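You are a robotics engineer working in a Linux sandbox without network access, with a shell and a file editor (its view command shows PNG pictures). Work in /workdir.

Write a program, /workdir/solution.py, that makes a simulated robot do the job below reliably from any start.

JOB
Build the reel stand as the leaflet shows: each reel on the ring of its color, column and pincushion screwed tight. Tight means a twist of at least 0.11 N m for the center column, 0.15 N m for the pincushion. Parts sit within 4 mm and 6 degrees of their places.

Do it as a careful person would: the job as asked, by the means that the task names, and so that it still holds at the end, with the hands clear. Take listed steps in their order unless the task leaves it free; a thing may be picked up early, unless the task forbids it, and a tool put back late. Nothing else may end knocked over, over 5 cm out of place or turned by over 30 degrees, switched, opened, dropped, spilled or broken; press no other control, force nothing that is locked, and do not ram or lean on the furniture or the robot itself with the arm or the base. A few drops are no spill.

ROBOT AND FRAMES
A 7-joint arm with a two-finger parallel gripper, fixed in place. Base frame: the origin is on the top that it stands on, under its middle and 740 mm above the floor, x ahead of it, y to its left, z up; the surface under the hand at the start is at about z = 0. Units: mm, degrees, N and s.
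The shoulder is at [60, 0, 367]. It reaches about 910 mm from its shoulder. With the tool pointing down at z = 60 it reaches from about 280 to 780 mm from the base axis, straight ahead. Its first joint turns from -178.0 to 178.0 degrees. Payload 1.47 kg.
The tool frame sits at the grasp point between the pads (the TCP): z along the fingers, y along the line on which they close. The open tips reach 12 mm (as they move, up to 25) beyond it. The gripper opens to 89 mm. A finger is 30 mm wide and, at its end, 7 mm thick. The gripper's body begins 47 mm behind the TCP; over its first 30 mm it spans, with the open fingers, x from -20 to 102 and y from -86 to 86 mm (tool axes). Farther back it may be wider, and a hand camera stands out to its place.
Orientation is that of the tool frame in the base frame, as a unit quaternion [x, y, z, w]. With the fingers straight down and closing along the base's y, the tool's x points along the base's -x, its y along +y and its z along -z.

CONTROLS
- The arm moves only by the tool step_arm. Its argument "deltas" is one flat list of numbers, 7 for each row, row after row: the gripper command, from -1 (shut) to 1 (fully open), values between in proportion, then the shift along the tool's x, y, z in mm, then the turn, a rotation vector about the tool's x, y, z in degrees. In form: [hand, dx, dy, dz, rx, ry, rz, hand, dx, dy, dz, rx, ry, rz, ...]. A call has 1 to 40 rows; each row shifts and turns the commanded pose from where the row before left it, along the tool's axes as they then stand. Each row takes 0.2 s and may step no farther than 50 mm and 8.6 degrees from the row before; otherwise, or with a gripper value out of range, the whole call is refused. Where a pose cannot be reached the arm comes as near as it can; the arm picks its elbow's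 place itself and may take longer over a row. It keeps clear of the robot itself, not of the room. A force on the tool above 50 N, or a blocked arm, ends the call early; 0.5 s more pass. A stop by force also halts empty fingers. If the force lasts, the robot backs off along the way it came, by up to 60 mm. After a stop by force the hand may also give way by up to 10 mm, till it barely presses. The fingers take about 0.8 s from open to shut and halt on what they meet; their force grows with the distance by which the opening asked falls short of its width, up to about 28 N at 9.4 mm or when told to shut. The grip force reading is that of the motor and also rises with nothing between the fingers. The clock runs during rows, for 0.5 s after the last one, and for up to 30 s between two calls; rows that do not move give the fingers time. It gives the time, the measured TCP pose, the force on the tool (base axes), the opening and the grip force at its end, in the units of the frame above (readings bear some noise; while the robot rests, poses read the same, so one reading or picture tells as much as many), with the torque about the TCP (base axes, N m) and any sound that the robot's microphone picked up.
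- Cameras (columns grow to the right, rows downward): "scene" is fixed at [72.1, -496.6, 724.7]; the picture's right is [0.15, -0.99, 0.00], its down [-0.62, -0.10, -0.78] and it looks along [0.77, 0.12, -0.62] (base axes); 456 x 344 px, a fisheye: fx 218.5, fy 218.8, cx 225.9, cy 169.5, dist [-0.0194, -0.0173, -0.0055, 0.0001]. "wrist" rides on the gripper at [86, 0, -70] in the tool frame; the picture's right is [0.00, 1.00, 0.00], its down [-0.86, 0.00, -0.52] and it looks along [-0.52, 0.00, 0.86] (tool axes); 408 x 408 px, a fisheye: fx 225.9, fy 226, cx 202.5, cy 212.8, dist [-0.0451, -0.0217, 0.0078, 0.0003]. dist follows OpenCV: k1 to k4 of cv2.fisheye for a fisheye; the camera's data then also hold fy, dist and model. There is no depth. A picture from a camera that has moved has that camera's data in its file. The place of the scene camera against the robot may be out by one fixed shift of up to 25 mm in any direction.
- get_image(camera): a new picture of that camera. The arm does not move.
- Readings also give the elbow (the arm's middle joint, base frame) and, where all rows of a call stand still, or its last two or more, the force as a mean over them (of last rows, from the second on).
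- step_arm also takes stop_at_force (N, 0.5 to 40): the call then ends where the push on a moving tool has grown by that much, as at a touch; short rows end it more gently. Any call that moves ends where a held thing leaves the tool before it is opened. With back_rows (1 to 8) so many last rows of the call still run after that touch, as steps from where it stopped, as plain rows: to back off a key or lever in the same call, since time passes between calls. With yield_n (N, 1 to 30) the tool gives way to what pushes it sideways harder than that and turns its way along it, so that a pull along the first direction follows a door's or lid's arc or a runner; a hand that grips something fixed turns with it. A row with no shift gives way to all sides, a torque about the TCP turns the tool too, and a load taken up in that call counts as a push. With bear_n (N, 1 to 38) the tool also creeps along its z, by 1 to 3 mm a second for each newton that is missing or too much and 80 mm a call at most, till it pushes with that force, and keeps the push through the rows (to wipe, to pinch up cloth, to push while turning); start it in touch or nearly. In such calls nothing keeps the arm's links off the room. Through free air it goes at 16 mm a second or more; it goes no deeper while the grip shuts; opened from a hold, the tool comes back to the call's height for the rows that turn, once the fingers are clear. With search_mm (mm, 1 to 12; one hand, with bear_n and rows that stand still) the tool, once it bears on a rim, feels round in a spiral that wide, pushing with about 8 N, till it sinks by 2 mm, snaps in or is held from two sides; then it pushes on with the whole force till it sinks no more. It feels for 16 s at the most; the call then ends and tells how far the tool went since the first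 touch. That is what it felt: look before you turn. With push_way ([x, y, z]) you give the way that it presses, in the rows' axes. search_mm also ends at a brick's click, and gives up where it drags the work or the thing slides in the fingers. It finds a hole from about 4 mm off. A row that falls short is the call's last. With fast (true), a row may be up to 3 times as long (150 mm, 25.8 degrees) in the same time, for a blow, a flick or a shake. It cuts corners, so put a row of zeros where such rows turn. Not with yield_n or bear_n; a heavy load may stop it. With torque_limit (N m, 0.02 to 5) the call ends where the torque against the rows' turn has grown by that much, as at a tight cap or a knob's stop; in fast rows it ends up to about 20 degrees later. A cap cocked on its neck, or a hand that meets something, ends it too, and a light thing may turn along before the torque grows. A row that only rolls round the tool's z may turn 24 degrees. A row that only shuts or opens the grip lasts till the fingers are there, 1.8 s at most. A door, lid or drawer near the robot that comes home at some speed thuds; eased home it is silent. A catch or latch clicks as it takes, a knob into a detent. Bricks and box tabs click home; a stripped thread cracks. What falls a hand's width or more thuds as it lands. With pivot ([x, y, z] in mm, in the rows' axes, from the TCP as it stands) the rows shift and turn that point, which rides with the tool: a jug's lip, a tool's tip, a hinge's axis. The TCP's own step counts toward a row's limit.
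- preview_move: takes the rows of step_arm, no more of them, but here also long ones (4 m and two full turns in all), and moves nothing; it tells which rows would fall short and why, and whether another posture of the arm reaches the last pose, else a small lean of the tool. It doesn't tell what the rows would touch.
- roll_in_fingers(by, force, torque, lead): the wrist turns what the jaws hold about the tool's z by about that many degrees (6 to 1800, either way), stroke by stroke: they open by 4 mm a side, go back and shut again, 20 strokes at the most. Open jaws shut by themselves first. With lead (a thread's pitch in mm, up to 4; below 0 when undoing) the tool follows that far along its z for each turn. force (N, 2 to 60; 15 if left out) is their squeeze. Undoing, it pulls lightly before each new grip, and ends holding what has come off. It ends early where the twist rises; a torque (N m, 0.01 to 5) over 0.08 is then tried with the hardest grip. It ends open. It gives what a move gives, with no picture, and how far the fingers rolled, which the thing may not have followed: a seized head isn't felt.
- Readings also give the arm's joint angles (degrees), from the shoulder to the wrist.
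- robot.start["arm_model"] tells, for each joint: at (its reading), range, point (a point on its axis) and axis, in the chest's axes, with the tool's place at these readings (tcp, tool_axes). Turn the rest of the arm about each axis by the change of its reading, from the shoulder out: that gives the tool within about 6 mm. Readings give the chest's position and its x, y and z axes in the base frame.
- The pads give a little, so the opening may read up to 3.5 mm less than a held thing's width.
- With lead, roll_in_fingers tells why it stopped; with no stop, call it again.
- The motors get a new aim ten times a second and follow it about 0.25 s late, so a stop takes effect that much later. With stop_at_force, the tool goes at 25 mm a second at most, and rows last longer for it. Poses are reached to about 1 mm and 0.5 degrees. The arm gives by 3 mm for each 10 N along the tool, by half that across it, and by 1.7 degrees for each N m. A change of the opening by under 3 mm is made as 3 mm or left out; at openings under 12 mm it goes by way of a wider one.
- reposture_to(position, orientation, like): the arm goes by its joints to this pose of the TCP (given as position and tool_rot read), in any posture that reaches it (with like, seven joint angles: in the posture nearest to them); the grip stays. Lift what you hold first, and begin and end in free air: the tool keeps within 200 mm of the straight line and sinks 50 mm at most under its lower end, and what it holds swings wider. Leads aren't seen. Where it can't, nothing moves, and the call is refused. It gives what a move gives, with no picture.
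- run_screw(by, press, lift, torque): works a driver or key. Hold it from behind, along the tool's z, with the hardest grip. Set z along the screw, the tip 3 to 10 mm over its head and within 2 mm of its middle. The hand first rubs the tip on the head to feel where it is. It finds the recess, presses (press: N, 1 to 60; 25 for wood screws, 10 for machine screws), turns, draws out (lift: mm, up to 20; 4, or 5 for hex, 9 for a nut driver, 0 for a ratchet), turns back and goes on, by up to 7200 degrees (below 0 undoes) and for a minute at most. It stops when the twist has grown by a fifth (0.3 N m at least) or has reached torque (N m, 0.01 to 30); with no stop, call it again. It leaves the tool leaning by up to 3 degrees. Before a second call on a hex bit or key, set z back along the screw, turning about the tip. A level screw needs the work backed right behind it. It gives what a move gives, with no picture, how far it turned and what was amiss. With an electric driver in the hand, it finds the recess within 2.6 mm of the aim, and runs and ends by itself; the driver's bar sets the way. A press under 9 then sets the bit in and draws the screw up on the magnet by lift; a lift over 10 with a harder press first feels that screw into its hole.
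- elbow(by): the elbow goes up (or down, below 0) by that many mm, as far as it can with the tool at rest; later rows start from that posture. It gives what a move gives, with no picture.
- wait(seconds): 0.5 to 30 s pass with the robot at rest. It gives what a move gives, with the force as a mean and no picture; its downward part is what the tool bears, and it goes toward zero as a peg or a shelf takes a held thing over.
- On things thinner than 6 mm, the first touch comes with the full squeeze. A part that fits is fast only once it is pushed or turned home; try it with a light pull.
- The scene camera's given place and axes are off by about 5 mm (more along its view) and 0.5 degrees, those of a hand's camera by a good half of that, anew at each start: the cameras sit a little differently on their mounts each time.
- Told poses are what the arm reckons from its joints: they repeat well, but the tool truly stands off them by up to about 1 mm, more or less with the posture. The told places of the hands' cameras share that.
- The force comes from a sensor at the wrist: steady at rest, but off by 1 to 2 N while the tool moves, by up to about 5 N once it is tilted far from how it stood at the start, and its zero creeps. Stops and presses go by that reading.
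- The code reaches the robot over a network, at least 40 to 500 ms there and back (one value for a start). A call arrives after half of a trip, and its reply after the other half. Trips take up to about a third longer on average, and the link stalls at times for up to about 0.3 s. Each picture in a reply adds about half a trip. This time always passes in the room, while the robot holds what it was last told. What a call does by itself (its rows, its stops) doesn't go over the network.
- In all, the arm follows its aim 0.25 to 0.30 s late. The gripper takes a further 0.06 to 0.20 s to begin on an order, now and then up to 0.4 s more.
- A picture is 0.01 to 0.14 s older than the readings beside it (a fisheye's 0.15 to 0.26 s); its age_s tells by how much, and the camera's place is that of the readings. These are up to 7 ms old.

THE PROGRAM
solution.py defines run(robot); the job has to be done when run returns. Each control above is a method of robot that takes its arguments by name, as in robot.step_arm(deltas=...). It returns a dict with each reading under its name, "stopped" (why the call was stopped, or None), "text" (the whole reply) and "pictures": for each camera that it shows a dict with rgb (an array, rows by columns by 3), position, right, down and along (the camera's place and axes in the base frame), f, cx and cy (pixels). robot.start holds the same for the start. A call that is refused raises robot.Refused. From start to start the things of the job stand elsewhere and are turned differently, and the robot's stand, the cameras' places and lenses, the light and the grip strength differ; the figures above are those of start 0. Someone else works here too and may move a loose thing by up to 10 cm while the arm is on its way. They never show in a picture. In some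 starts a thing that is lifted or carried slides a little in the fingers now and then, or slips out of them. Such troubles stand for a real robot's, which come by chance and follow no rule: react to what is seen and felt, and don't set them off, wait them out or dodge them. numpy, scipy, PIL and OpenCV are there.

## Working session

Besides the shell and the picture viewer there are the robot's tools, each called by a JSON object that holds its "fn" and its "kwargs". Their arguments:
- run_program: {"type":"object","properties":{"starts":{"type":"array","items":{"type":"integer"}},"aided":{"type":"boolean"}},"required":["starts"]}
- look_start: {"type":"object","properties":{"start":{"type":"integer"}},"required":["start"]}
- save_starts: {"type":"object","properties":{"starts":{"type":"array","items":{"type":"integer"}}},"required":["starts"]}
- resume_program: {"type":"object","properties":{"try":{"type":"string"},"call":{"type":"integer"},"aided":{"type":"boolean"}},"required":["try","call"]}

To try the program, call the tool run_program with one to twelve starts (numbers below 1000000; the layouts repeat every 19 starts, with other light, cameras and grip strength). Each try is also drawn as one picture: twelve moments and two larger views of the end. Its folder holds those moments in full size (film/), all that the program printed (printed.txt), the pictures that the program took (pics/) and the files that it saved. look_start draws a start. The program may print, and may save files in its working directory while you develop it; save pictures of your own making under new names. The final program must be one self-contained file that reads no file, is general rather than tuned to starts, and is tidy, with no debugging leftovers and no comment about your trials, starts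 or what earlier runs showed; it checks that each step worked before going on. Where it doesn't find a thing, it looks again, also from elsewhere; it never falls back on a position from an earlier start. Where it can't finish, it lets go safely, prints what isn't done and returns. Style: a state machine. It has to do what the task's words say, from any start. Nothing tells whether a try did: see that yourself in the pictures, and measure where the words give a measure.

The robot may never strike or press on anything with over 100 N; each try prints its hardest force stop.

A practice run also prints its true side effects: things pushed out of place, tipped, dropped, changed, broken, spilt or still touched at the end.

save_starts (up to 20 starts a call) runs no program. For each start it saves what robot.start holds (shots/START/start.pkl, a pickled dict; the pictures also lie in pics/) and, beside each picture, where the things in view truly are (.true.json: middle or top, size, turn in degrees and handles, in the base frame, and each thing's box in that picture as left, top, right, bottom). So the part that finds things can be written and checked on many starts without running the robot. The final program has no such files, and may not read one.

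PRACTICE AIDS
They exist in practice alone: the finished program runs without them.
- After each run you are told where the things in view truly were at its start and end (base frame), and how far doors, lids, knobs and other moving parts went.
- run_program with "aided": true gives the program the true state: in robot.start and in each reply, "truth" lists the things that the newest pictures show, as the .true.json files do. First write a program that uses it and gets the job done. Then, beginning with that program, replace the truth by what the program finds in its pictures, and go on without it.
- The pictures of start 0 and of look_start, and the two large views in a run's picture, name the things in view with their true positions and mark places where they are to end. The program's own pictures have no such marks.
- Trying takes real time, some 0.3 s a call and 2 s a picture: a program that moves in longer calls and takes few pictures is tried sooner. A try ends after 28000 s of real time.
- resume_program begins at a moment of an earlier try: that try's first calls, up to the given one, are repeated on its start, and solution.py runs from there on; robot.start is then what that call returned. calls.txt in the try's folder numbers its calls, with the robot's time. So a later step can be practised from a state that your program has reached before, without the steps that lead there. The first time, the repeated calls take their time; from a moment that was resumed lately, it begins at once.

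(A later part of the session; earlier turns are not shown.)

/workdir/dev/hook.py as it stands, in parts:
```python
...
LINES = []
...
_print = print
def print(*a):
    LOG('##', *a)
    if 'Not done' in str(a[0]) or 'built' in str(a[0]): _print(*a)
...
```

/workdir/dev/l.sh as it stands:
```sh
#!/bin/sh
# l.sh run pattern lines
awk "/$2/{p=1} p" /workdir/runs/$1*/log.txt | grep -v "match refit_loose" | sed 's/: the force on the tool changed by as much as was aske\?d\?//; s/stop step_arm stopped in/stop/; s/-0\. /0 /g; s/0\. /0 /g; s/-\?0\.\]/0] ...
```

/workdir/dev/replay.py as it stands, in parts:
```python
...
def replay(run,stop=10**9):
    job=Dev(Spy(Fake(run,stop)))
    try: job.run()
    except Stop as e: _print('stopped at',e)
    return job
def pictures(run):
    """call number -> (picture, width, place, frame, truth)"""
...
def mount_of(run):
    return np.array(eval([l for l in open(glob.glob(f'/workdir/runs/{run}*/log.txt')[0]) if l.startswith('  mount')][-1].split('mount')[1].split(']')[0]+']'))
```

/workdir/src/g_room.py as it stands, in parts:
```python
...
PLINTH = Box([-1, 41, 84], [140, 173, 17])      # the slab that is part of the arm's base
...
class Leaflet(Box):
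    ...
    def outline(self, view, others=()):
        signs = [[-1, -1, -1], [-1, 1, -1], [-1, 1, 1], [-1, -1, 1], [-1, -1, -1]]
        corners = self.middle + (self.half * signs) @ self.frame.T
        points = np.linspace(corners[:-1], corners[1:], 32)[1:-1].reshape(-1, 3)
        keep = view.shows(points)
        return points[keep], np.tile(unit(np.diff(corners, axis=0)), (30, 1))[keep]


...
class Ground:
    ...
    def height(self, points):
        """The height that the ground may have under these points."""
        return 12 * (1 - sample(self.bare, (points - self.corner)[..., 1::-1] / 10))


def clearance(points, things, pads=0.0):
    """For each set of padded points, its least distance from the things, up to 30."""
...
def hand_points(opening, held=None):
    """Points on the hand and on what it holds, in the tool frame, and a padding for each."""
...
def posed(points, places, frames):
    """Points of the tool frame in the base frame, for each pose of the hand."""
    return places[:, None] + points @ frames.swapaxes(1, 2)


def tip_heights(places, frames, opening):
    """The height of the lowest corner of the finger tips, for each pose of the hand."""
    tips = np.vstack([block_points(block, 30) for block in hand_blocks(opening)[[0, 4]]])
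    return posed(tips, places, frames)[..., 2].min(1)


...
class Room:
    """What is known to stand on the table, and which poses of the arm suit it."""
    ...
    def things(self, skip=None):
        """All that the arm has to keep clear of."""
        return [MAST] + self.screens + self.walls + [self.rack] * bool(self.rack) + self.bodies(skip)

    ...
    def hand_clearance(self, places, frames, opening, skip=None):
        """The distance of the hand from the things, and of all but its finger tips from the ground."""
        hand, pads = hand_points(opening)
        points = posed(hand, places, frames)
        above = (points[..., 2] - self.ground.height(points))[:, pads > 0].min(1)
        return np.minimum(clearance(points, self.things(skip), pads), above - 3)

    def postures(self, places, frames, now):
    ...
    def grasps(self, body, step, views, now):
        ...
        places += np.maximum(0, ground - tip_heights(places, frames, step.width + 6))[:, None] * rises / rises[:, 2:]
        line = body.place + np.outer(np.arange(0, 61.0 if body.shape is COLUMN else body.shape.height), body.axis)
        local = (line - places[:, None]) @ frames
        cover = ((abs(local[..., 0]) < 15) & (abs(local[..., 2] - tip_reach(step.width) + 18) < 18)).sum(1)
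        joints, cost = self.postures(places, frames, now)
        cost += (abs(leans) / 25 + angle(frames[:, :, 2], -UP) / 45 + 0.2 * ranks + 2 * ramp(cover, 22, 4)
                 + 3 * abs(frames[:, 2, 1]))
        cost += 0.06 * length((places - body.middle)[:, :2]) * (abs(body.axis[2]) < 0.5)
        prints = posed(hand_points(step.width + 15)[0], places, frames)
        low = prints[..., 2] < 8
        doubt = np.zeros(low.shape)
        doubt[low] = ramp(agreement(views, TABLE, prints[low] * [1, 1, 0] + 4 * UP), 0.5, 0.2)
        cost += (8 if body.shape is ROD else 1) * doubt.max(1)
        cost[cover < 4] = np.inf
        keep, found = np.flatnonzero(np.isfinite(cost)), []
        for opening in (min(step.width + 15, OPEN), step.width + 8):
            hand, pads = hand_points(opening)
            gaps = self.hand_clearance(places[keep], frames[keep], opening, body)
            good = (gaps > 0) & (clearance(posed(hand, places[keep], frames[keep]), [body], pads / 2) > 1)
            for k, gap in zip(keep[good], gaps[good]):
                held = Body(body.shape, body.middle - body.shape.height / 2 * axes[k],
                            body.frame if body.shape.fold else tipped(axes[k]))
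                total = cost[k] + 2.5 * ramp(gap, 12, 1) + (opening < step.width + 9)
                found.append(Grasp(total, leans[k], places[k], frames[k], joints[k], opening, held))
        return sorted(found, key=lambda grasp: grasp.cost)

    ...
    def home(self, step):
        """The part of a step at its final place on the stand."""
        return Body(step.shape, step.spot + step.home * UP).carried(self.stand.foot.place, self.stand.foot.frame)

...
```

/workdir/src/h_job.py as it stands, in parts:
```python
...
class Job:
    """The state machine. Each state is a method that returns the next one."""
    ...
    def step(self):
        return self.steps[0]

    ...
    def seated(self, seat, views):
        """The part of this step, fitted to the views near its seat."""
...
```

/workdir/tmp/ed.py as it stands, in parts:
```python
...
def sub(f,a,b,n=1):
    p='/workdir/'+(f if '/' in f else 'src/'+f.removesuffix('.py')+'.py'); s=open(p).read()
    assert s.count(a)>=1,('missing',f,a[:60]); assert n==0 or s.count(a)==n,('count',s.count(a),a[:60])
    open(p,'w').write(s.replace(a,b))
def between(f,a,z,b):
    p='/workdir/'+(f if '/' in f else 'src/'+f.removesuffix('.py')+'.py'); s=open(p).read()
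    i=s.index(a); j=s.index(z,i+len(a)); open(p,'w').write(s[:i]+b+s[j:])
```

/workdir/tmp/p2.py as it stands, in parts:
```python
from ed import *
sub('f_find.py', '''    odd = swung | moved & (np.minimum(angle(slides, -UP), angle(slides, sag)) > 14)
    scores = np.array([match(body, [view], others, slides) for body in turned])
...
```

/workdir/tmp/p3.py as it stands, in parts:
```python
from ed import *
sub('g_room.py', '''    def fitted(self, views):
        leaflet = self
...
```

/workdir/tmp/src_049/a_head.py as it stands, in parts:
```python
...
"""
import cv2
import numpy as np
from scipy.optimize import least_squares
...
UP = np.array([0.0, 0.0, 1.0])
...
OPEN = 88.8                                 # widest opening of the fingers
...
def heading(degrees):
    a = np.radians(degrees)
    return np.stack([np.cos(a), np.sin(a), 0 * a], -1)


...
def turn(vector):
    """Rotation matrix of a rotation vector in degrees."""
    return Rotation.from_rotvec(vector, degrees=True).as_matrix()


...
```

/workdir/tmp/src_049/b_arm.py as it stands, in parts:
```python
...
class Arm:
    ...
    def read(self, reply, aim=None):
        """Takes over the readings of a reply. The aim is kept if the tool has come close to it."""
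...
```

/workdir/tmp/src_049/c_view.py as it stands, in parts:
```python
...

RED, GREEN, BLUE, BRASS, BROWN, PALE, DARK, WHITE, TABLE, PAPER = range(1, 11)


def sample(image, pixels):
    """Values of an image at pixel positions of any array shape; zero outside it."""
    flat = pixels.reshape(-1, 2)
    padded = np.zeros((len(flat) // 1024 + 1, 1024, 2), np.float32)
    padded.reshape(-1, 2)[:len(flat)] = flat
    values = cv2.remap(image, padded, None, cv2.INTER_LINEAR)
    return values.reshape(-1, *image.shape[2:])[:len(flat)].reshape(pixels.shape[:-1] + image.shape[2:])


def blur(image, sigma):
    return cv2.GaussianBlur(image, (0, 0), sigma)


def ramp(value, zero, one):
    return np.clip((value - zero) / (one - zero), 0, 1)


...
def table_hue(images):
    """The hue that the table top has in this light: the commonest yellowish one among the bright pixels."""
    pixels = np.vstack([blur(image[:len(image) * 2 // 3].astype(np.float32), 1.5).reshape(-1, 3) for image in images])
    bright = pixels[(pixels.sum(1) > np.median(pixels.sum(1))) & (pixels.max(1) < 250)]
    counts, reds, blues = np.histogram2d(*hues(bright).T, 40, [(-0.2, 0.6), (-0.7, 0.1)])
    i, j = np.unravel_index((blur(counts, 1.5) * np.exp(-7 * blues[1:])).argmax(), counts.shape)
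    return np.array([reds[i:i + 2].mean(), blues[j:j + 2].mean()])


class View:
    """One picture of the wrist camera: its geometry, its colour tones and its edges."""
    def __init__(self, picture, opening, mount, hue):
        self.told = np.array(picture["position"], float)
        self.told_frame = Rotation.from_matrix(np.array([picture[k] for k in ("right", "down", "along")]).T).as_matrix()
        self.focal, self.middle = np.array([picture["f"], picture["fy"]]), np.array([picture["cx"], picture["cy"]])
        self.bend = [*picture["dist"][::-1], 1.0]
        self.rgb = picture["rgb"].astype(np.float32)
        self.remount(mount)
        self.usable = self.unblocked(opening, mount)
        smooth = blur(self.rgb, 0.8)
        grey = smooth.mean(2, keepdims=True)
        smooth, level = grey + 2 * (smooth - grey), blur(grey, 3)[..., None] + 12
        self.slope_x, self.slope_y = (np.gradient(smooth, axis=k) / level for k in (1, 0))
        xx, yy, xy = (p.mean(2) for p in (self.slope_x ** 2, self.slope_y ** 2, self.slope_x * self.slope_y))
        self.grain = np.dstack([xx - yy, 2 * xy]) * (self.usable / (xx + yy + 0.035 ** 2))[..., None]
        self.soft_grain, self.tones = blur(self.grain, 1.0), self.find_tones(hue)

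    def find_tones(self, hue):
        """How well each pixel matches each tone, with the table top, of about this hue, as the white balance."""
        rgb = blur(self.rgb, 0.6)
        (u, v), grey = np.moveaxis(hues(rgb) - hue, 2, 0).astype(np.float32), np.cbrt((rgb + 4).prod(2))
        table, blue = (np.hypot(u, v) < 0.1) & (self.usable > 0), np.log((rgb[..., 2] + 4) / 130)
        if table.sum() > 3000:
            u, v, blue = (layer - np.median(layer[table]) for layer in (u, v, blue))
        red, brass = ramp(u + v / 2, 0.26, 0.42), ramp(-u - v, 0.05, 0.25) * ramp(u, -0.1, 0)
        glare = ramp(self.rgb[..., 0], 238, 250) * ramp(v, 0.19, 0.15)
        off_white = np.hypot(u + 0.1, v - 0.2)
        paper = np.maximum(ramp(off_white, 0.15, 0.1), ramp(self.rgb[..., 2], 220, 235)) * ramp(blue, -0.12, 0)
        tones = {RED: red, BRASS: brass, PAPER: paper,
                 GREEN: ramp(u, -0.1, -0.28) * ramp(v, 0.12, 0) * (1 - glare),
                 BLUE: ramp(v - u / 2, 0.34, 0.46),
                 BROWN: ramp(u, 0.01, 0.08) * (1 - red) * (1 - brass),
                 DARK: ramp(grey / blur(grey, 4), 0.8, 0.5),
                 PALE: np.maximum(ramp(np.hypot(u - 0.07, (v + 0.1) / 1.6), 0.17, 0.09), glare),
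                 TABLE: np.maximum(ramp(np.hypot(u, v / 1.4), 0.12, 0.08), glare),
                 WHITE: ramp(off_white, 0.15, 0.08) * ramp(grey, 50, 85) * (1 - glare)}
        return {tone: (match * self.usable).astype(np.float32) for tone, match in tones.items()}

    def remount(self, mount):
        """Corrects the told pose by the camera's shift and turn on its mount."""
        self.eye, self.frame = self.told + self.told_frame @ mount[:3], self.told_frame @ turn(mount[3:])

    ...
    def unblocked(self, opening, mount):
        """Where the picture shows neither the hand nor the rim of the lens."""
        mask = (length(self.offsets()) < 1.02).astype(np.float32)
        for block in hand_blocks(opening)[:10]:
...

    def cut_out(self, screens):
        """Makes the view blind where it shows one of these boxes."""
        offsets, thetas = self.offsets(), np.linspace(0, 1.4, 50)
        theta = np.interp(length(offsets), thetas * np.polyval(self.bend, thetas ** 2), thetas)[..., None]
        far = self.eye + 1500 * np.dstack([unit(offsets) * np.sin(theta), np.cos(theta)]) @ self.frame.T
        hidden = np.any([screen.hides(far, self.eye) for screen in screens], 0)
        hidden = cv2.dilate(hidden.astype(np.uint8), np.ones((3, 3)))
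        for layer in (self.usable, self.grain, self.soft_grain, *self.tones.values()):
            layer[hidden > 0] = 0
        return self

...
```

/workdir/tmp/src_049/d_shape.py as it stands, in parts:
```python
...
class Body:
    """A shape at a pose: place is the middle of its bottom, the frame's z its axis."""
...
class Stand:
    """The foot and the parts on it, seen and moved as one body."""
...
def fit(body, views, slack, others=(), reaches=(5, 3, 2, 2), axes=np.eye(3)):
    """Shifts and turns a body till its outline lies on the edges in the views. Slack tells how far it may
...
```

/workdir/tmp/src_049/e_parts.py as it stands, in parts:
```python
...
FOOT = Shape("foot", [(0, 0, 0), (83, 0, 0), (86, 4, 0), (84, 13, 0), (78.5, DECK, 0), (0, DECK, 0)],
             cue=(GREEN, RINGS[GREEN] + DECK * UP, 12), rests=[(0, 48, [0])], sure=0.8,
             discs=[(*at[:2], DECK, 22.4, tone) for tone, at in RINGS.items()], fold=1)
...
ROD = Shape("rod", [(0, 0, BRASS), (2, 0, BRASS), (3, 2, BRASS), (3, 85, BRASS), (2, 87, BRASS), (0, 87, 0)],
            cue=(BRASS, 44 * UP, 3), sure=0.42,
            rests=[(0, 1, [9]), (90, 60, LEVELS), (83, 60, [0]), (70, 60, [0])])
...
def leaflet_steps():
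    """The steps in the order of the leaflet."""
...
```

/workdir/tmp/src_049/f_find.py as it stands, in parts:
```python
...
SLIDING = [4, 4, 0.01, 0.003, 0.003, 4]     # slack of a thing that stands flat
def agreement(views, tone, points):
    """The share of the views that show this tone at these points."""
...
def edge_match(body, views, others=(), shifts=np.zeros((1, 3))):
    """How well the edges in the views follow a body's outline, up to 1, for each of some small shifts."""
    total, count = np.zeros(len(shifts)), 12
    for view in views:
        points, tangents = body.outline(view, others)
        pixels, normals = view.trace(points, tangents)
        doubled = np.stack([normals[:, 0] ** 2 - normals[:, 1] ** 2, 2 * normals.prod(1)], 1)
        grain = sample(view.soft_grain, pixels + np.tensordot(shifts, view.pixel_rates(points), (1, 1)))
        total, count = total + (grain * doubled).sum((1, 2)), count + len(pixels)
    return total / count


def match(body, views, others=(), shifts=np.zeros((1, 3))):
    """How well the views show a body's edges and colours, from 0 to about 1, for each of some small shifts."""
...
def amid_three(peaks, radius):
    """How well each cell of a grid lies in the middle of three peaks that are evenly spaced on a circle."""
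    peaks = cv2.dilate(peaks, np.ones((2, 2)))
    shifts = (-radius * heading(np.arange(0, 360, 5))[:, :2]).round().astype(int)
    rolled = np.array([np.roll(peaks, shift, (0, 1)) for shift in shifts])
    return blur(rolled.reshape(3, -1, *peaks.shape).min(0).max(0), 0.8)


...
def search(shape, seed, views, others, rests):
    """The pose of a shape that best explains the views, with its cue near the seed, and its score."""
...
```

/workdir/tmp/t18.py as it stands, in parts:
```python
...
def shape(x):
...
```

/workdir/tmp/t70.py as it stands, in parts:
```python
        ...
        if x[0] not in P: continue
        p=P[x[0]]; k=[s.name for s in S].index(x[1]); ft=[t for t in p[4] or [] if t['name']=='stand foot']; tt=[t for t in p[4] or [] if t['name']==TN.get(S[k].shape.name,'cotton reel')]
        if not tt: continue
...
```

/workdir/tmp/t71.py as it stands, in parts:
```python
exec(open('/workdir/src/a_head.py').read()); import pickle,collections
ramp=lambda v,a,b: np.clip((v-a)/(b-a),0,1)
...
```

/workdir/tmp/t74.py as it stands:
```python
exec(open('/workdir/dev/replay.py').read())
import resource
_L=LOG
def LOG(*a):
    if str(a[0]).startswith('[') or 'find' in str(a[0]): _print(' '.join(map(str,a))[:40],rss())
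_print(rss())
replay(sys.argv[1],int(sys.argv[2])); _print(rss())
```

```bash
cd /workdir/tmp; cat > e76.py <<'EOF'
from ed import *
sub('c_view.py','''RED, GREEN, BLUE, BRASS, BROWN, PALE, DARK, WHITE, TABLE, PAPER = range(1, 11)

''','''RED, GREEN, BLUE, BRASS, BROWN, PALE, DARK, WHITE, TABLE, PAPER = range(1, 11)
GRADES = {"uint8": 255, "int16": 4096}      # steps per unit of a packed image


def packed(image, kind):
    """An image in whole numbers, which take less memory."""
    return np.clip((image * GRADES[kind]).round(), np.iinfo(kind).min, np.iinfo(kind).max).astype(kind)

''')
sub('c_view.py','''    """Values of an image at pixel positions of any array shape; zero outside it."""''','''    """Values of a plain or packed image at pixel positions of any array shape; zero outside it."""''')
sub('c_view.py','''    values = cv2.remap(image, padded, None, cv2.INTER_LINEAR)
''','''    values = cv2.remap(image, padded, None, cv2.INTER_LINEAR) / np.float32(GRADES.get(image.dtype.name, 1))
''')
between('c_view.py','''        self.rgb = picture["rgb"].astype(np.float32)''','''        (u, v), grey =''','''        self.rgb = picture["rgb"]
        self.remount(mount)
        usable, smooth = self.unblocked(opening, mount), blur(self.rgb, 0.8)
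        grey = smooth.mean(2, keepdims=True)
        smooth, level = grey + 2 * (smooth - grey), blur(grey, 3)[..., None] + 12
        slope_x, slope_y = (np.gradient(smooth, axis=k) / level for k in (1, 0))
        xx, yy, xy = (p.mean(2) for p in (slope_x ** 2, slope_y ** 2, slope_x * slope_y))
        grain = blur(np.dstack([xx - yy, 2 * xy]) * (usable / (xx + yy + 0.035 ** 2))[..., None], 1.0)
        self.slope_x, self.slope_y, self.grain = (packed(layer, "int16") for layer in (slope_x, slope_y, grain))
        self.usable = packed(usable, "uint8")
        self.tones = {tone: packed(share * usable, "uint8") for tone, share in self.find_tones(hue).items()}

    def find_tones(self, hue):
        """How well each pixel matches each tone, with the table top, of about this hue, as the white balance."""
        rgb = blur(self.rgb, 0.6)
''')
between('c_view.py','''        tones = {RED: red''','''
    def remount''','''        return {RED: red, BRASS: brass, PAPER: paper,
                GREEN: ramp(u, -0.1, -0.28) * ramp(v, 0.12, 0) * (1 - glare),
                BLUE: ramp(v - u / 2, 0.34, 0.46),
                BROWN: ramp(u, 0.01, 0.08) * (1 - red) * (1 - brass),
                DARK: ramp(grey / blur(grey, 4), 0.8, 0.5),
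                PALE: np.maximum(ramp(np.hypot(u - 0.07, (v + 0.1) / 1.6), 0.17, 0.09), glare),
                TABLE: np.maximum(ramp(np.hypot(u, v / 1.4), 0.12, 0.08), glare),
                WHITE: ramp(off_white, 0.15, 0.08) * ramp(grey, 50, 85) * (1 - glare)}
''')
sub('c_view.py','cv2.GaussianBlur(image, (0, 0), sigma)','cv2.GaussianBlur(np.float32(image), (0, 0), sigma)')
sub('c_view.py','blur(image[:len(image) * 2 // 3].astype(np.float32), 1.5)','blur(image[:len(image) * 2 // 3], 1.5)')
sub('c_view.py','(self.usable, self.grain, self.soft_grain, *self.tones.values())','(self.usable, self.grain, *self.tones.values())')
sub('c_view.py','''        smooth = blur(self.rgb, 0.8)''','''        smooth = blur(self.rgb, 0.8)''',0) if 0 else None
sub('f_find.py','view.soft_grain','view.grain')
sub('f_find.py','''    shifts = (-radius * heading(np.arange(0, 360, 5))[:, :2]).round().astype(int)
    rolled = np.array([np.roll(peaks, shift, (0, 1)) for shift in shifts])
    return blur(rolled.reshape(3, -1, *peaks.shape).min(0).max(0), 0.8)
''','''    best = np.full_like(peaks, -1)
    for first in range(0, 120, 5):
        shifts = (-radius * heading(first + np.array([0, 120, 240]))[:, :2]).round().astype(int)
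        best = np.maximum(best, np.min([np.roll(peaks, shift, (0, 1)) for shift in shifts], 0))
    return blur(best, 0.8)
''')
sub('g_room.py','''def tip_heights(''','''def over_poses(measure, points, places, frames):
    """A measure of such points for each of many poses, taken in batches that need little memory."""
    batches = np.array_split(np.arange(len(places)), len(places) // 100 + 1)
    return np.hstack([measure(posed(points, places[batch], frames[batch])) for batch in batches])


def clutter(views, points):
    """For each set of points, how much the views doubt that the table is bare under the lowest ones."""
    low, doubt = points[..., 2] < 8, np.zeros(points.shape[:-1])
    doubt[low] = ramp(agreement(views, TABLE, points[low] * [1, 1, 0] + 4 * UP), 0.5, 0.2)
    return doubt.max(-1)


def tip_heights(''')
sub('g_room.py','''        points = posed(hand, places, frames)
        above = (points[..., 2] - self.ground.height(points))[:, pads > 0].min(1)
        return np.minimum(clearance(points, self.things(skip), pads), above - 3)
''','''
        def gaps(points):
            above = (points[..., 2] - self.ground.height(points))[:, pads > 0].min(1)
            return np.minimum(clearance(points, self.things(skip), pads), above - 3)

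        return over_poses(gaps, hand, places, frames)
''')
between('g_room.py','''        prints = posed(''','''            for k, gap in zip(keep[good]''','''        keep, found = np.flatnonzero(np.isfinite(cost) & (cover >= 4)), []
        poses = places[keep], frames[keep]
        doubt = over_poses(partial(clutter, views), hand_points(step.width + 15)[0], *poses)
        cost[keep] += (8 if body.shape is ROD else 1) * doubt
        for opening in (min(step.width + 15, OPEN), step.width + 8):
            hand, pads = hand_points(opening)
            gaps = self.hand_clearance(*poses, opening, body)
            good = (gaps > 0) & (over_poses(partial(clearance, things=[body], pads=pads / 2), hand, *poses) > 1)
''')
sub('a_head.py','import cv2\n','from functools import partial\n\nimport cv2\n')
EOF
cat ed.py; python3 e76.py; cd ..; diff <(cat tmp/src_049/c_view.py) src/c_view.py | head -120
```

```text
import sys
def sub(f,a,b,n=1):
    p='/workdir/'+(f if '/' in f else 'src/'+f.removesuffix('.py')+'.py'); s=open(p).read()
    assert s.count(a)>=1,('missing',f,a[:60]); assert n==0 or s.count(a)==n,('count',s.count(a),a[:60])
    open(p,'w').write(s.replace(a,b))
def between(f,a,z,b):
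    p='/workdir/'+(f if '/' in f else 'src/'+f.removesuffix('.py')+'.py'); s=open(p).read()
    i=s.index(a); j=s.index(z,i+len(a)); open(p,'w').write(s[:i]+b+s[j:])
3a4,9
> GRADES = {"uint8": 255, "int16": 4096}      # steps per unit of a packed image
> 
> 
> def packed(image, kind):
>     """An image in whole numbers, which take less memory."""
>     return np.clip((image * GRADES[kind]).round(), np.iinfo(kind).min, np.iinfo(kind).max).astype(kind)
7c13
<     """Values of an image at pixel positions of any array shape; zero outside it."""
---
>     """Values of a plain or packed image at pixel positions of any array shape; zero outside it."""
11c17
<     values = cv2.remap(image, padded, None, cv2.INTER_LINEAR)
---
>     values = cv2.remap(image, padded, None, cv2.INTER_LINEAR) / np.float32(GRADES.get(image.dtype.name, 1))
16c22
<     return cv2.GaussianBlur(image, (0, 0), sigma)
---
>     return cv2.GaussianBlur(np.float32(image), (0, 0), sigma)
31c37
<     pixels = np.vstack([blur(image[:len(image) * 2 // 3].astype(np.float32), 1.5).reshape(-1, 3) for image in images])
---
>     pixels = np.vstack([blur(image[:len(image) * 2 // 3], 1.5).reshape(-1, 3) for image in images])
46c52
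<         self.rgb = picture["rgb"].astype(np.float32)
---
>         self.rgb = picture["rgb"]
48,49c54
<         self.usable = self.unblocked(opening, mount)
<         smooth = blur(self.rgb, 0.8)
---
>         usable, smooth = self.unblocked(opening, mount), blur(self.rgb, 0.8)
52,55c57,62
<         self.slope_x, self.slope_y = (np.gradient(smooth, axis=k) / level for k in (1, 0))
<         xx, yy, xy = (p.mean(2) for p in (self.slope_x ** 2, self.slope_y ** 2, self.slope_x * self.slope_y))
<         self.grain = np.dstack([xx - yy, 2 * xy]) * (self.usable / (xx + yy + 0.035 ** 2))[..., None]
<         self.soft_grain, self.tones = blur(self.grain, 1.0), self.find_tones(hue)
---
>         slope_x, slope_y = (np.gradient(smooth, axis=k) / level for k in (1, 0))
>         xx, yy, xy = (p.mean(2) for p in (slope_x ** 2, slope_y ** 2, slope_x * slope_y))
>         grain = blur(np.dstack([xx - yy, 2 * xy]) * (usable / (xx + yy + 0.035 ** 2))[..., None], 1.0)
>         self.slope_x, self.slope_y, self.grain = (packed(layer, "int16") for layer in (slope_x, slope_y, grain))
>         self.usable = packed(usable, "uint8")
>         self.tones = {tone: packed(share * usable, "uint8") for tone, share in self.find_tones(hue).items()}
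68,76c75,82
<         tones = {RED: red, BRASS: brass, PAPER: paper,
<                  GREEN: ramp(u, -0.1, -0.28) * ramp(v, 0.12, 0) * (1 - glare),
<                  BLUE: ramp(v - u / 2, 0.34, 0.46),
<                  BROWN: ramp(u, 0.01, 0.08) * (1 - red) * (1 - brass),
<                  DARK: ramp(grey / blur(grey, 4), 0.8, 0.5),
<                  PALE: np.maximum(ramp(np.hypot(u - 0.07, (v + 0.1) / 1.6), 0.17, 0.09), glare),
<                  TABLE: np.maximum(ramp(np.hypot(u, v / 1.4), 0.12, 0.08), glare),
<                  WHITE: ramp(off_white, 0.15, 0.08) * ramp(grey, 50, 85) * (1 - glare)}
<         return {tone: (match * self.usable).astype(np.float32) for tone, match in tones.items()}
---
>         return {RED: red, BRASS: brass, PAPER: paper,
>                 GREEN: ramp(u, -0.1, -0.28) * ramp(v, 0.12, 0) * (1 - glare),
>                 BLUE: ramp(v - u / 2, 0.34, 0.46),
>                 BROWN: ramp(u, 0.01, 0.08) * (1 - red) * (1 - brass),
>                 DARK: ramp(grey / blur(grey, 4), 0.8, 0.5),
>                 PALE: np.maximum(ramp(np.hypot(u - 0.07, (v + 0.1) / 1.6), 0.17, 0.09), glare),
>                 TABLE: np.maximum(ramp(np.hypot(u, v / 1.4), 0.12, 0.08), glare),
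>                 WHITE: ramp(off_white, 0.15, 0.08) * ramp(grey, 50, 85) * (1 - glare)}
101c107
<         for layer in (self.usable, self.grain, self.soft_grain, *self.tones.values()):
---
>         for layer in (self.usable, self.grain, *self.tones.values()):
```

```bash
cd /workdir; export OMP_NUM_THREADS=1; cat > tmp/t77.py <<'EOF'
exec(open('/workdir/dev/replay.py').read())
import resource,re
t0=time.process_time()
job=replay(sys.argv[1])
old=open(glob.glob(f'/workdir/runs/{sys.argv[1]}*/log.txt')[0]).read().split('\n')
a=[l for l in old if l.startswith('[')]; b=[l for l in LINES if l.startswith('[')]
same=next((k for k,(x,y) in enumerate(zip(a,b)) if x!=y),min(len(a),len(b)))
fa=[l for l in old if l.startswith('   find')]; fb=[l for l in LINES if l.startswith('   find')]
diff=[(x,y) for x,y in zip(fa,fb) if re.findall(r'\[\(([-0-9.]+), \[(.*?)\]',x)[:1]!=re.findall(r'\[\(([-0-9.]+), \[(.*?)\]',y)[:1]]
_print(sys.argv[1],'states',len(a),len(b),'same',same,'finds',len(fa),'differ',len(diff),'maxrss',resource.getrusage(0).ru_maxrss//1024,'cpu',round(time.process_time()-t0),old[-2])
for x,y in diff[:4]: _print('   ',x[:70],'|',y[:70])
EOF
(for r in 049_start111 049_start113; do python3 tmp/t77.py $r; done) > tmp/o1.txt 2>&1 &
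(for r in 049_start112 049_start114; do python3 tmp/t77.py $r; done) > tmp/o2.txt 2>&1; wait; cat tmp/o1.txt tmp/o2.txt
```

```text
stopped at 9 reposture_to
049_start111 states 82 1 same 1 finds 27 differ 1 maxrss 196 cpu 0 cpu 135
       find foot [(1.04, [278, 278, 13], 0), (0.37, [248, 367, 13], 0)] |    find foot []
stopped at 13 reposture_to
049_start113 states 79 1 same 1 finds 26 differ 2 maxrss 198 cpu 0 cpu 124
       find foot [(1.09, [380, -280, 13], 0)] |    find foot []
       find pincushion [(0.88, [206, -262, 31], 0)] |    find foot []
stopped at 9 reposture_to
049_start112 states 70 1 same 1 finds 22 differ 1 maxrss 190 cpu 0 cpu 117
       find foot [(1.06, [396, -1, 13], 0)] |    find foot []
stopped at 9 reposture_to
049_start114 states 72 1 same 1 finds 23 differ 1 maxrss 185 cpu 0 cpu 116
       find foot [(0.94, [284, -418, 13], 0)] |    find foot []
```

```bash
cd /workdir/tmp; python3 - <<'EOF'
from ed import *
sub('c_view.py','''        rgb = blur(self.rgb, 0.6)
''','''        raw, rgb = np.float32(self.rgb), blur(self.rgb, 0.6)
''')
sub('c_view.py','ramp(self.rgb[..., 0], 238, 250)','ramp(raw[..., 0], 238, 250)')
sub('c_view.py','ramp(self.rgb[..., 2], 220, 235)','ramp(raw[..., 2], 220, 235)')
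EOF
cd ..; grep -n "\.rgb" src/*.py; export OMP_NUM_THREADS=1
(for r in 049_start111 049_start113; do python3 tmp/t77.py $r; done) > tmp/o1.txt 2>&1 &
(for r in 049_start112 049_start114; do python3 tmp/t77.py $r; done) > tmp/o2.txt 2>&1; wait; cat tmp/o1.txt tmp/o2.txt
```

```text
src/c_view.py:52:        self.rgb = picture["rgb"]
src/c_view.py:54:        usable, smooth = self.unblocked(opening, mount), blur(self.rgb, 0.8)
src/c_view.py:66:        raw, rgb = np.float32(self.rgb), blur(self.rgb, 0.6)
src/c_view.py:90:        return (np.dstack(np.indices(self.rgb.shape[:2])[::-1]) - self.middle) / self.focal
src/h_job.py:173:        self.hue = table_hue([self.robot.start["pictures"]["wrist"]["rgb"], *(view.rgb for view in self.views)])
The reel stand is built.
049_start111 states 82 82 same 82 finds 27 differ 1 maxrss 270 cpu 100 cpu 135
       find centre column [(0.76, [377, -8, 21], 90)] |    find centre column [(0.76, [378, -8, 21], 90)]
The reel stand is built.
049_start113 states 79 79 same 79 finds 26 differ 0 maxrss 265 cpu 91 cpu 124
The reel stand is built.
049_start112 states 70 70 same 70 finds 22 differ 0 maxrss 263 cpu 82 cpu 117
stopped at 300 step_arm
049_start114 states 72 25 same 25 finds 23 differ 0 maxrss 258 cpu 34 cpu 116
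```

```bash
cd /workdir; export OMP_NUM_THREADS=1; python3 tmp/t75.py 049_start111 200 2>&1 | tail -2; python3 tmp/t74.py 049_start111 200 2>&1 | tail -22
```

```text
stopped 200 step_arm
{'table_hue': 2, 'TOTAL': 100, 'View': 28, 'seeds': 16, 'fit': 2, 'search': 3, 'find_leaflet': 7, 'postures': 2, 'vantage': 12, 'route': 12, 'calibrate': 1, 'cut_out': 25, 'amid_three': 3, 'Ground': 1, 'hand_clearance': 16, 'placings': 13, 'grasps': 18, 'way_out': 0, 'berths': 0, 'seat_in_fingers': 1} 1274
   find red reel [(0.91, [232, 499, 31], (262, 269)
   find blue reel [(0.78, [257, 640, 23] (262, 269)
   find rod [(0.58, [330, 510, 50], 1),  (262, 269)
   find centre column [(0.78, [377, -8,  (262, 269)
   find thimble [(0.6, [220, 44, 19], 0) (262, 269)
[49 76s] begin_step centre column (245, 269)
[49 76s] locate centre column (245, 269)
   find centre column [(0.76, [378, -8,  (240, 269)
[60 126s] pick centre column (240, 269)
[72 155s] set_down centre column (240, 269)
[87 182s] locate centre column (240, 269)
   find centre column [(0.79, [440, 381, (236, 269)
[100 204s] pick centre column (236, 269)
[113 232s] set_down centre column (236, 269)
[129 261s] locate centre column (236, 269)
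   find centre column [(0.89, [81, 360,  (236, 269)
[143 282s] pick centre column (236, 269)
[155 315s] insert centre column (237, 269)
[169 336s] screw centre column (237, 269)
[185 454s] tighten centre column (237, 269)
stopped at 200 step_arm
(236, 269)
```

```bash
cd /workdir; cp -r src tmp/src_050; grep -n "thimble" runs/049_start109*/log.txt | head -5; dev/l.sh 049_start109 "begin_step thimble" 75 | cut -c1-190
```

```text
14:   find thimble [(0.56, [178, -5, 19], 0), (0.36, [-123, 157, 19], 0), (0.33, [-100, 172, 35], 96)]
220:[628 1151s] begin_step thimble
221:[628 1151s] locate thimble
223:   find thimble [(0.43, [178, -5, 19], 0), (0.29, [172, 26, 7], 98), (0.16, [187, -20, 37], 0)]
224:[639 1169s] pick thimble
[628 1151s] begin_step thimble
[628 1151s] locate thimble
 find thimble [(0.43, [178, -5, 19], 0), (0.29, [172, 26, 7], 98), (0.16, [187, -20, 37], 0)]
[639 1169s] pick thimble
 part [178.4 -4.6 19. ] T[ 0.4 0.4 0 ] tilt 0/0
 match pick thimble 0.26
## thimble: it has moved
[647 1194s] recover thimble
 letgo [ 1. 3. 2. 168. -5. 39. -1.]
[651 1199s] locate thimble
 find thimble [(0.44, [178, -5, 19], 0), (0.3, [172, 25, 7], 98), (0.2, [154, -49, 11], 178)]
[664 1215s] pick thimble
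 part [178. -4.5 19. ] T[ 0 0.5 0 ] tilt 0/0
 match pick thimble 0.28
 held [ 9.9 0 18.5] 30.00 w 18.40 purpose 1 [ 0 2. 1. 172. -4. 36. -1.]
[676 1240s] set_down thimble
 inhand [0 0 0] [ 0 0 0] m 0.17 T[-1.5 0 -0.2] tilt 0/0
 inhand [0 0 0] [ 0 0 0] m 0.41 T[-1.2 0.5 -0.6] tilt 0/1
 stop row 19 [ 310.5 -269.4 32.1] [0.3 0.8 0.5] [-0.14, 0.02, 0.08] 18.40
 letgo [ 309.6 -269. 0.1] [-39. 36. -3. 122. -11. 51. -11.]
[691 1265s] locate thimble
 find thimble [(0.54, [312, -269, 12], 3), (0.23, [307, -268, 37], 96), (0.14, [323, -272, 37], 0)]
[705 1289s] pick thimble
 part [ 311.5 -269.4 12.2] T[0.5 0.6 1.2] tilt 3/0
 match pick thimble 0.46
 held [-0.2 0 16.6] 0.10 w 18.80 purpose 0 [-52. 18. 4. 150 5. 10 88.]
[717 1313s] insert thimble
 inhand [ 0 0 0] [ 0 0 0] m 0.13 T[0.6 0.2 0.2] tilt 0/3
 stand [-0.3 -0.3] -0.20 m 0.60 True T[ 0.2 0.7 -0.4] tilt 0/0
 inhand [0 0 0] [ 0 0 0] m 0.10 T[0.6 0.1 0.7] tilt 0/3
 stand [0 0] 0.00 m 0.38 False T[ 0.2 0.7 -0.4] tilt 0/0
 find foot [(0.63, [230, 231, 13], 0), (0.14, [386, 69, 13], 0)]
 stand [0 0] -0.00 m 0.83 True T[ 0.4 0.6 -0.4] tilt 0/0
## thimble: the stand has moved
[741 1349s] recover thimble
[743 1359s] set_down thimble
 inhand [ 0 0 0] [ 0 0 0] m 0.45 T[0 0 1.2] tilt 35/33
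 inhand [0 0 0] [ 0 0 0] m 0.42 T[ 0 -0.5 0.6] tilt 0/3
 stop row 18 [390.5 330.8 28.9] [0.3 0.5 0.5] [-0.07, 0.04, 0.01] 18.80
 letgo [390.2 330.6 1.3] [ 42. 35. 2. 127. -3. 19. 3.]
[757 1381s] locate thimble
 stand [-0.1 -0.1] 0.50 m 0.91 True T[ 0.2 0.5 -0.4] tilt 0/0
 find thimble [(0.64, [391, 331, 12], 5), (0.14, [379, 471, 11], 0), (0.11, [416, 476, 11], 0)]
[770 1400s] pick thimble
 part [390.8 331.1 12.4] T[0.8 0.1 1.4] tilt 5/0
 match pick thimble 0.61
 held [ 0.4 0 20.1] 0.00 w 18.00 purpose 0 [ 49. 28. -3. 130 -8. 21. 78.]
[782 1424s] insert thimble
 inhand [0 0 0] [0 0 0] m 0.16 T[-0.8 0 1.3] tilt 0/5
 stand [0.1 0.3] 0.10 m 0.84 True T[ 0.3 0.8 -0.4] tilt 0/0
 inhand [ 0 0 0] [0 0 0] m 0.12 T[-0.8 -0.3 0.7] tilt 0/5
 stand [ 0 0] -0.20 m 0.63 True T[ 0.3 0.8 -0.4] tilt 0/0
 stop row 12 [165.6 230.3 63.6] [-0.5 0.6 0.2] [-0.08, -0.03, 0.0] 18.00
 lower: mouth [0 0] above 6.27
 inhand [0 0 0] [0 0 0] m 0.02 T[-0.8 0.3 1.3] tilt 0/2
 inhand [ 0 0 0] [0 0 0] m 0.15 T[-0.8 0.4 1.4] tilt 0/2
 stand [ 0.1 0 ] -0.10 m 0.64 True T[ 0.4 0.7 -0.4] tilt 0/0
 stop row 14 [165.4 230.6 59.6] [-0.6 0.4 0 ] [-0.1, -0.03, 0.01] 18.00
 lower: mouth [0 0] above 2.27
 inhand [ 0 0 0] [0 0 0] m 0.04 T[-1.1 -0.3 0.6] tilt 0/2
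 letgo [165.1 230.8 29.5] [ 66. 9. 0 171. 0 0 -121.]
[807 1462s] check thimble
 stand [ 0.1 0 ] 0.10 m 0.89 True T[ 0.5 0.7 -0.4] tilt 0/0
 match check thimble 0.42
## thimble: not at its place
 find thimble [(0.36, [151, 230, 35], 96), (0.35, [161, 257, 34], 93), (0.28, [133, 228, 11], 95)]
[819 1478s] begin_step thimble
[819 1478s] locate thimble
[819 1478s] seek thimble
 find thimble [(0.44, [166, 233, 37], 0), (0.2, [250, 194, 34], 101), (0.16, [37, -272, 37], 0)]
[831 1497s] locate thimble
 stand [-0.1 0.1] -0.10 m 0.87 True T[ 0.4 0.8 -0.4] tilt 0/0
 find thimble [(0.43, [166, 231, 37], 0), (0.19, [134, 233, 8], 96), (0.05, [122, 221, 37], 0)]
[844 1521s] pick thimble
 part [165.9 230.8 37.2] T[ 0.9 -0.2 0.2] tilt 0/0
```

```bash
cd /workdir; cat tmp/t64.py; dev/l.sh 049_start109 "844 1521s" 32 | cut -c1-150
```

```text
import sys; sys.path.insert(0,'/workdir/dev'); exec(open('/workdir/dev/replay.py').read())
run=sys.argv[1]; P=pictures(run); a,b=int(sys.argv[2]),int(sys.argv[3]); pt=np.array(eval(sys.argv[4]),float); m=mount_of(run); ims=[]
for n in P:
    if a<=n<=b:
        v=View(P[n][0],P[n][1],m); px=v.pixels(pt).round().astype(int); im=np.pad(P[n][0]['rgb'],((100,100),(100,100),(0,0)))
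        x,y=np.clip(px,0,408); ims.append(cv2.resize(im[y+40:y+160,x+40:x+160],None,fx=3,fy=3,interpolation=cv2.INTER_CUBIC))
cv2.imwrite('/workdir/tmp/m.png',np.hstack(ims[:4])[...,::-1])
[844 1521s] pick thimble
 part [165.9 230.8 37.2] T[ 0.9 -0.2 0.2] tilt 0/0
 match pick thimble 0.28
 held [-0.2 0 18.5] 0.20 w 17.60 purpose 0 [ 68. -2. -3. 172. -1. 9. -121.]
[856 1545s] insert thimble
 inhand [0 0 0] [ 0 0 0] m 0.10 T[ 0.5 0.5 -0.1] tilt 0/1
 stand [-0.4 0.2] 0.30 m 0.84 True T[0 1. -0.4] tilt 0/0
 inhand [0 0 0] [0 0 0] m 0.11 T[ 1. 0.5 0 ] tilt 0/1
 stand [ 0.4 0 ] -0.20 m 0.59 True T[ 0.4 1. -0.4] tilt 0/0
 stop row 15 [165.3 230.5 56. ] [0.3 0.6 0.4] [-0.08, 0.04, 0.01] 17.60
 lower: mouth [0 0] above 0.30
 inhand [ 0 0 0] [0 0 0] m 0.07 T[0.5 0.6 0.5] tilt 0/0
 letgo [165.5 230.6 26.5] [ 66. 10 -1. 170 -1. 0 -121.]
[873 1568s] check thimble
 stand [0 -0.2] -0.10 m 0.90 True T[ 0.4 0.8 -0.4] tilt 0/0
 match check thimble 0.47
## thimble: in place, 1.3 mm and 0.2 degrees off
 rods [-0.5 0 ] T[ 0.2 0 -0.5] tilt 0/0 [-0.1 0 ] T[ 0.7 0.2 -0.5] tilt 0/0 [-0.1 -0.1] T[ 0 0.1 -0.5] tilt 0/0
[885 1585s] begin_step top plate
[885 1585s] locate top plate
 find top plate [(0.92, [250, -55, 26], 0)]
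[897 1602s] pick top plate
 part [250.5 -54.5 26. ] T[ 0.5 0.5 0 ] tilt 0/0
 match pick top plate 0.86
 held [ 6.3 0 24.9] 14.90 w 32.40 purpose 1 [-18. -3. 2. 170 2. 27. 2.]
[909 1624s] set_down top plate
 inhand [0 0 0] [0 0 0.3] m 0.81 T[ 0.9 -0.4 -0.4] tilt 0/0
 inhand [0 0 0] [0 0 0.1] m 0.86 T[ 0.7 -0.7 0.2] tilt 0/0
 stop row 19 [ 311.5 -270 34.8] [0 0.2 0 ] [-0.08, 0.01, 0.05] 32.40
 letgo [ 310.9 -269.4 1. ] [-43. 28. -2. 135. -7. 31. -12.]
[923 1648s] locate top plate
 find top plate [(0.9, [311, -269, 9], 0)]
```

```bash
cd /workdir; export OMP_NUM_THREADS=1; python3 tmp/t64.py 049_start109 808 843 "[165,231,37]"; cp tmp/m.png tmp/m1.png; python3 tmp/t64.py 049_start109 629 648 "[178,-5,19]"; python3 -c "
import cv2,numpy as np
a,b=cv2.imread('tmp/m1.png'),cv2.imread('tmp/m.png'); cv2.imwrite('tmp/m.png',np.vstack([a,b]))"
```

```text
(no output)
```

View /workdir/tmp/m.png

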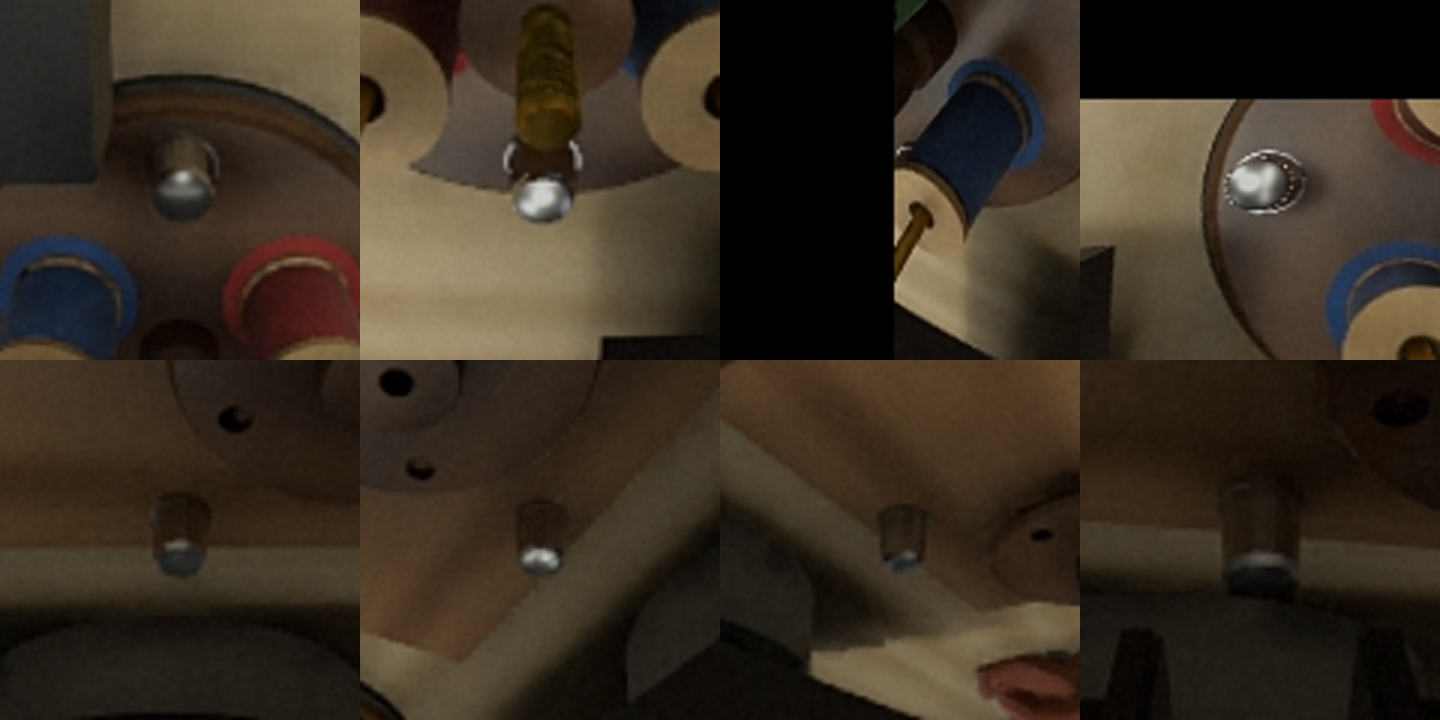

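```bash
cd /workdir; python3 - <<'EOF'
import glob,re,collections
S=collections.defaultdict(list)
for f in sorted(glob.glob('runs/0[34]*/log.txt')):
    L=open(f).read().split('\n')
    for k,l in enumerate(L):
        m=re.match(r'\s+match (check|pick|review) (.*) ([-0-9.]+)$',l)
        if m: 
            name='reel' if 'reel' in m[2] else m[2]
            ok=not ('not at its place' in L[k+1] or 'has moved' in L[k+1] or 'no longer' in L[k+1])
            S[m[1],name,ok].append(float(m[3]))
for k in sorted(S):
    v=sorted(S[k]); print(k,len(v),v[:8] if k[2] else v[-12:],'med',v[len(v)//2])
EOF
```

```text
('check', 'centre column', True) 60 [0.76, 0.77, 0.77, 0.77, 0.77, 0.78, 0.78, 0.79] med 0.85
('check', 'pincushion', True) 56 [0.88, 0.89, 0.9, 0.9, 0.9, 0.9, 0.9, 0.9] med 0.92
('check', 'reel', True) 168 [0.78, 0.79, 0.79, 0.8, 0.8, 0.8, 0.8, 0.81] med 0.86
('check', 'rod', False) 2 [-0.08, -0.03] med -0.03
('check', 'rod', True) 170 [0.56, 0.56, 0.58, 0.59, 0.59, 0.6, 0.6, 0.6] med 0.67
('check', 'thimble', False) 1 [0.42] med 0.42
('check', 'thimble', True) 56 [0.47, 0.47, 0.48, 0.48, 0.5, 0.54, 0.54, 0.54] med 0.61
('check', 'top plate', True) 58 [0.53, 0.55, 0.56, 0.57, 0.57, 0.57, 0.58, 0.58] med 0.68
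('pick', 'centre column', False) 1 [0.03] med 0.03
('pick', 'centre column', True) 165 [0.71, 0.72, 0.73, 0.73, 0.74, 0.74, 0.75, 0.75] med 0.83
('pick', 'pincushion', True) 85 [0.57, 0.77, 0.78, 0.79, 0.8, 0.8, 0.81, 0.81] med 0.9
('pick', 'reel', False) 9 [0.04, 0.06, 0.06, 0.06, 0.07, 0.07, 0.08, 0.08, 0.09] med 0.07
('pick', 'reel', True) 233 [0.58, 0.58, 0.63, 0.66, 0.73, 0.76, 0.77, 0.78] med 0.87
('pick', 'rod', True) 181 [0.59, 0.6, 0.61, 0.61, 0.62, 0.62, 0.62, 0.63] med 0.67
('pick', 'thimble', False) 9 [0.21, 0.22, 0.25, 0.26, 0.26, 0.26, 0.3, 0.3, 0.31] med 0.26
('pick', 'thimble', True) 74 [0.16, 0.24, 0.25, 0.26, 0.27, 0.28, 0.28, 0.31] med 0.54
('pick', 'top plate', True) 74 [0.84, 0.84, 0.85, 0.85, 0.86, 0.86, 0.86, 0.86] med 0.91
('review', 'pincushion', True) 56 [0.84, 0.86, 0.87, 0.87, 0.88, 0.88, 0.88, 0.88] med 0.9
('review', 'reel', True) 174 [0.58, 0.61, 0.62, 0.62, 0.63, 0.64, 0.65, 0.65] med 0.76
('review', 'thimble', True) 58 [0.44, 0.45, 0.51, 0.52, 0.54, 0.54, 0.54, 0.55] med 0.63
('review', 'top plate', True) 57 [0.58, 0.59, 0.59, 0.59, 0.59, 0.59, 0.6, 0.6] med 0.62
```

```bash
cd /workdir; export OMP_NUM_THREADS=1; cat > tmp/t78.py <<'EOF'
exec(open('/workdir/dev/replay.py').read())
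import re,collections
R=collections.defaultdict(list)
for run in sys.argv[1:]:
    log=open(glob.glob(f'/workdir/runs/{run}*/log.txt')[0]).read(); P=pictures(run); m=mount_of(run)
    hue=np.array(eval(re.findall(r'  hue (\[.*\])',log)[-1]))
    S=[(int(a),b,c) for a,b,c in re.findall(r'\[(\d+) \d+s\] (\w+) ?(.*)',log)]
    steps=leaflet_steps(); names=[s.name for s in steps]
    job=Job.__new__(Job); job.room=Room(None,np.zeros(3)); foot=None
    for (n,st,name),(n2,_,_) in zip(S,S[1:]):
        if st not in('check',): continue
        k=names.index(name)
        if k<4: continue
        ks=[c for c in P if n<c<=n2][:2]
        views=[View(P[c][0],P[c][1],m,hue).cut_out([PLINTH]) for c in ks]
        t=[t for c in ks for t in P[c][4] if t['name']=='stand foot']
        if not t: continue
        c=np.array(t[0]['centre'])*[1,1,0]
        foot=max((Body(FOOT,c,turn(y*UP)) for y in range(0,360,4)),key=lambda b:match(b,views)[0]) if foot is None else foot
        job.room.stand=Stand([foot])
        def upto(j): return Stand([foot]+[job.room.home(s) for s in steps[:j]])
        st=fit(upto(k+1),views,SLIDING); foot=st.foot; job.room.stand=st
        for j in range(k+1,10):
            if j not in (7,8,9) and j!=k+1: continue
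            job.steps=steps[j:]; job.room.stand=upto(k+1); seat=job.room.home(steps[j]); o=job.room.stand.parts
            if sum(len(seat.outline(v,o)[0]) for v in views)<40: continue
            part=job.seated(seat,views); R[steps[j].name if j>6 else 'reel'].append(round(float(match(part,views,o)[0]),2))
for k,v in R.items(): _print(k,len(v),sorted(v)[-10:])
EOF
python3 tmp/t78.py 049_start109 049_start110 049_start111 049_start112 049_start113 049_start114 048_start101 048_start102 048_start103 > tmp/o1.txt 2>&1 &
python3 tmp/t78.py 049_start115 049_start116 049_start117 049_start118 049_start125 048_start104 048_start105 048_start106 048_start107 > tmp/o2.txt 2>&1; wait; cat tmp/o1.txt tmp/o2.txt
```

```text
reel 18 [0.36, 0.36, 0.37, 0.38, 0.39, 0.39, 0.39, 0.4, 0.42, 0.6]
top plate 37 [0.24, 0.24, 0.24, 0.25, 0.28, 0.31, 0.32, 0.34, 0.37, 0.43]
pincushion 47 [0.13, 0.15, 0.17, 0.18, 0.18, 0.2, 0.2, 0.2, 0.21, 0.21]
thimble 24 [0.12, 0.12, 0.13, 0.13, 0.13, 0.14, 0.15, 0.15, 0.18, 0.18]
reel 18 [0.31, 0.34, 0.36, 0.37, 0.39, 0.39, 0.39, 0.4, 0.41, 0.46]
thimble 24 [0.13, 0.13, 0.14, 0.14, 0.14, 0.14, 0.15, 0.16, 0.16, 0.16]
top plate 36 [0.27, 0.29, 0.32, 0.36, 0.37, 0.39, 0.4, 0.4, 0.4, 0.41]
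pincushion 45 [0.12, 0.12, 0.13, 0.14, 0.16, 0.17, 0.18, 0.19, 0.2, 0.21]
```

```bash
cd /workdir; grep -h "^  stand" runs/0[34]*/log.txt | python3 -c "
import sys,re
R=[]
for l in sys.stdin:
    m=re.search(r' m ([-0-9.]+) (\w+) T\[(.*?)\]',l)
    if m: 
        t=[float(x) for x in m[3].split()]; R.append((float(m[1]),m[2][0],round((t[0]**2+t[1]**2)**.5,1)))
R.sort(); print(len(R),R[:30])"; grep -c "stand has moved" runs/0[34]*/log.txt | grep -v ":0"
```

```text
2035 [(0.2, 'F', 25.6), (0.26, 'F', 3.3), (0.34, 'F', 0.1), (0.36, 'F', 0.9), (0.37, 'F', 0.8), (0.38, 'F', 0.7), (0.41, 'F', 0.9), (0.45, 'T', 0.9), (0.54, 'T', 0.1), (0.55, 'T', 0.8), (0.56, 'T', 0.9), (0.56, 'T', 0.9), (0.57, 'T', 0.9), (0.58, 'T', 0.5), (0.58, 'T', 0.7), (0.58, 'T', 0.9), (0.59, 'T', 1.1), (0.6, 'T', 0.7), (0.6, 'T', 0.8), (0.6, 'T', 0.9), (0.61, 'T', 0.6), (0.61, 'T', 0.7), (0.61, 'T', 0.8), (0.61, 'T', 0.8), (0.63, 'T', 0.2), (0.63, 'T', 0.4), (0.63, 'T', 0.7), (0.63, 'T', 0.8), (0.63, 'T', 0.9), (0.64, 'T', 0.2)]
runs/032_start71/log.txt:1
runs/042_start90/log.txt:3
runs/049_start109/log.txt:1
```

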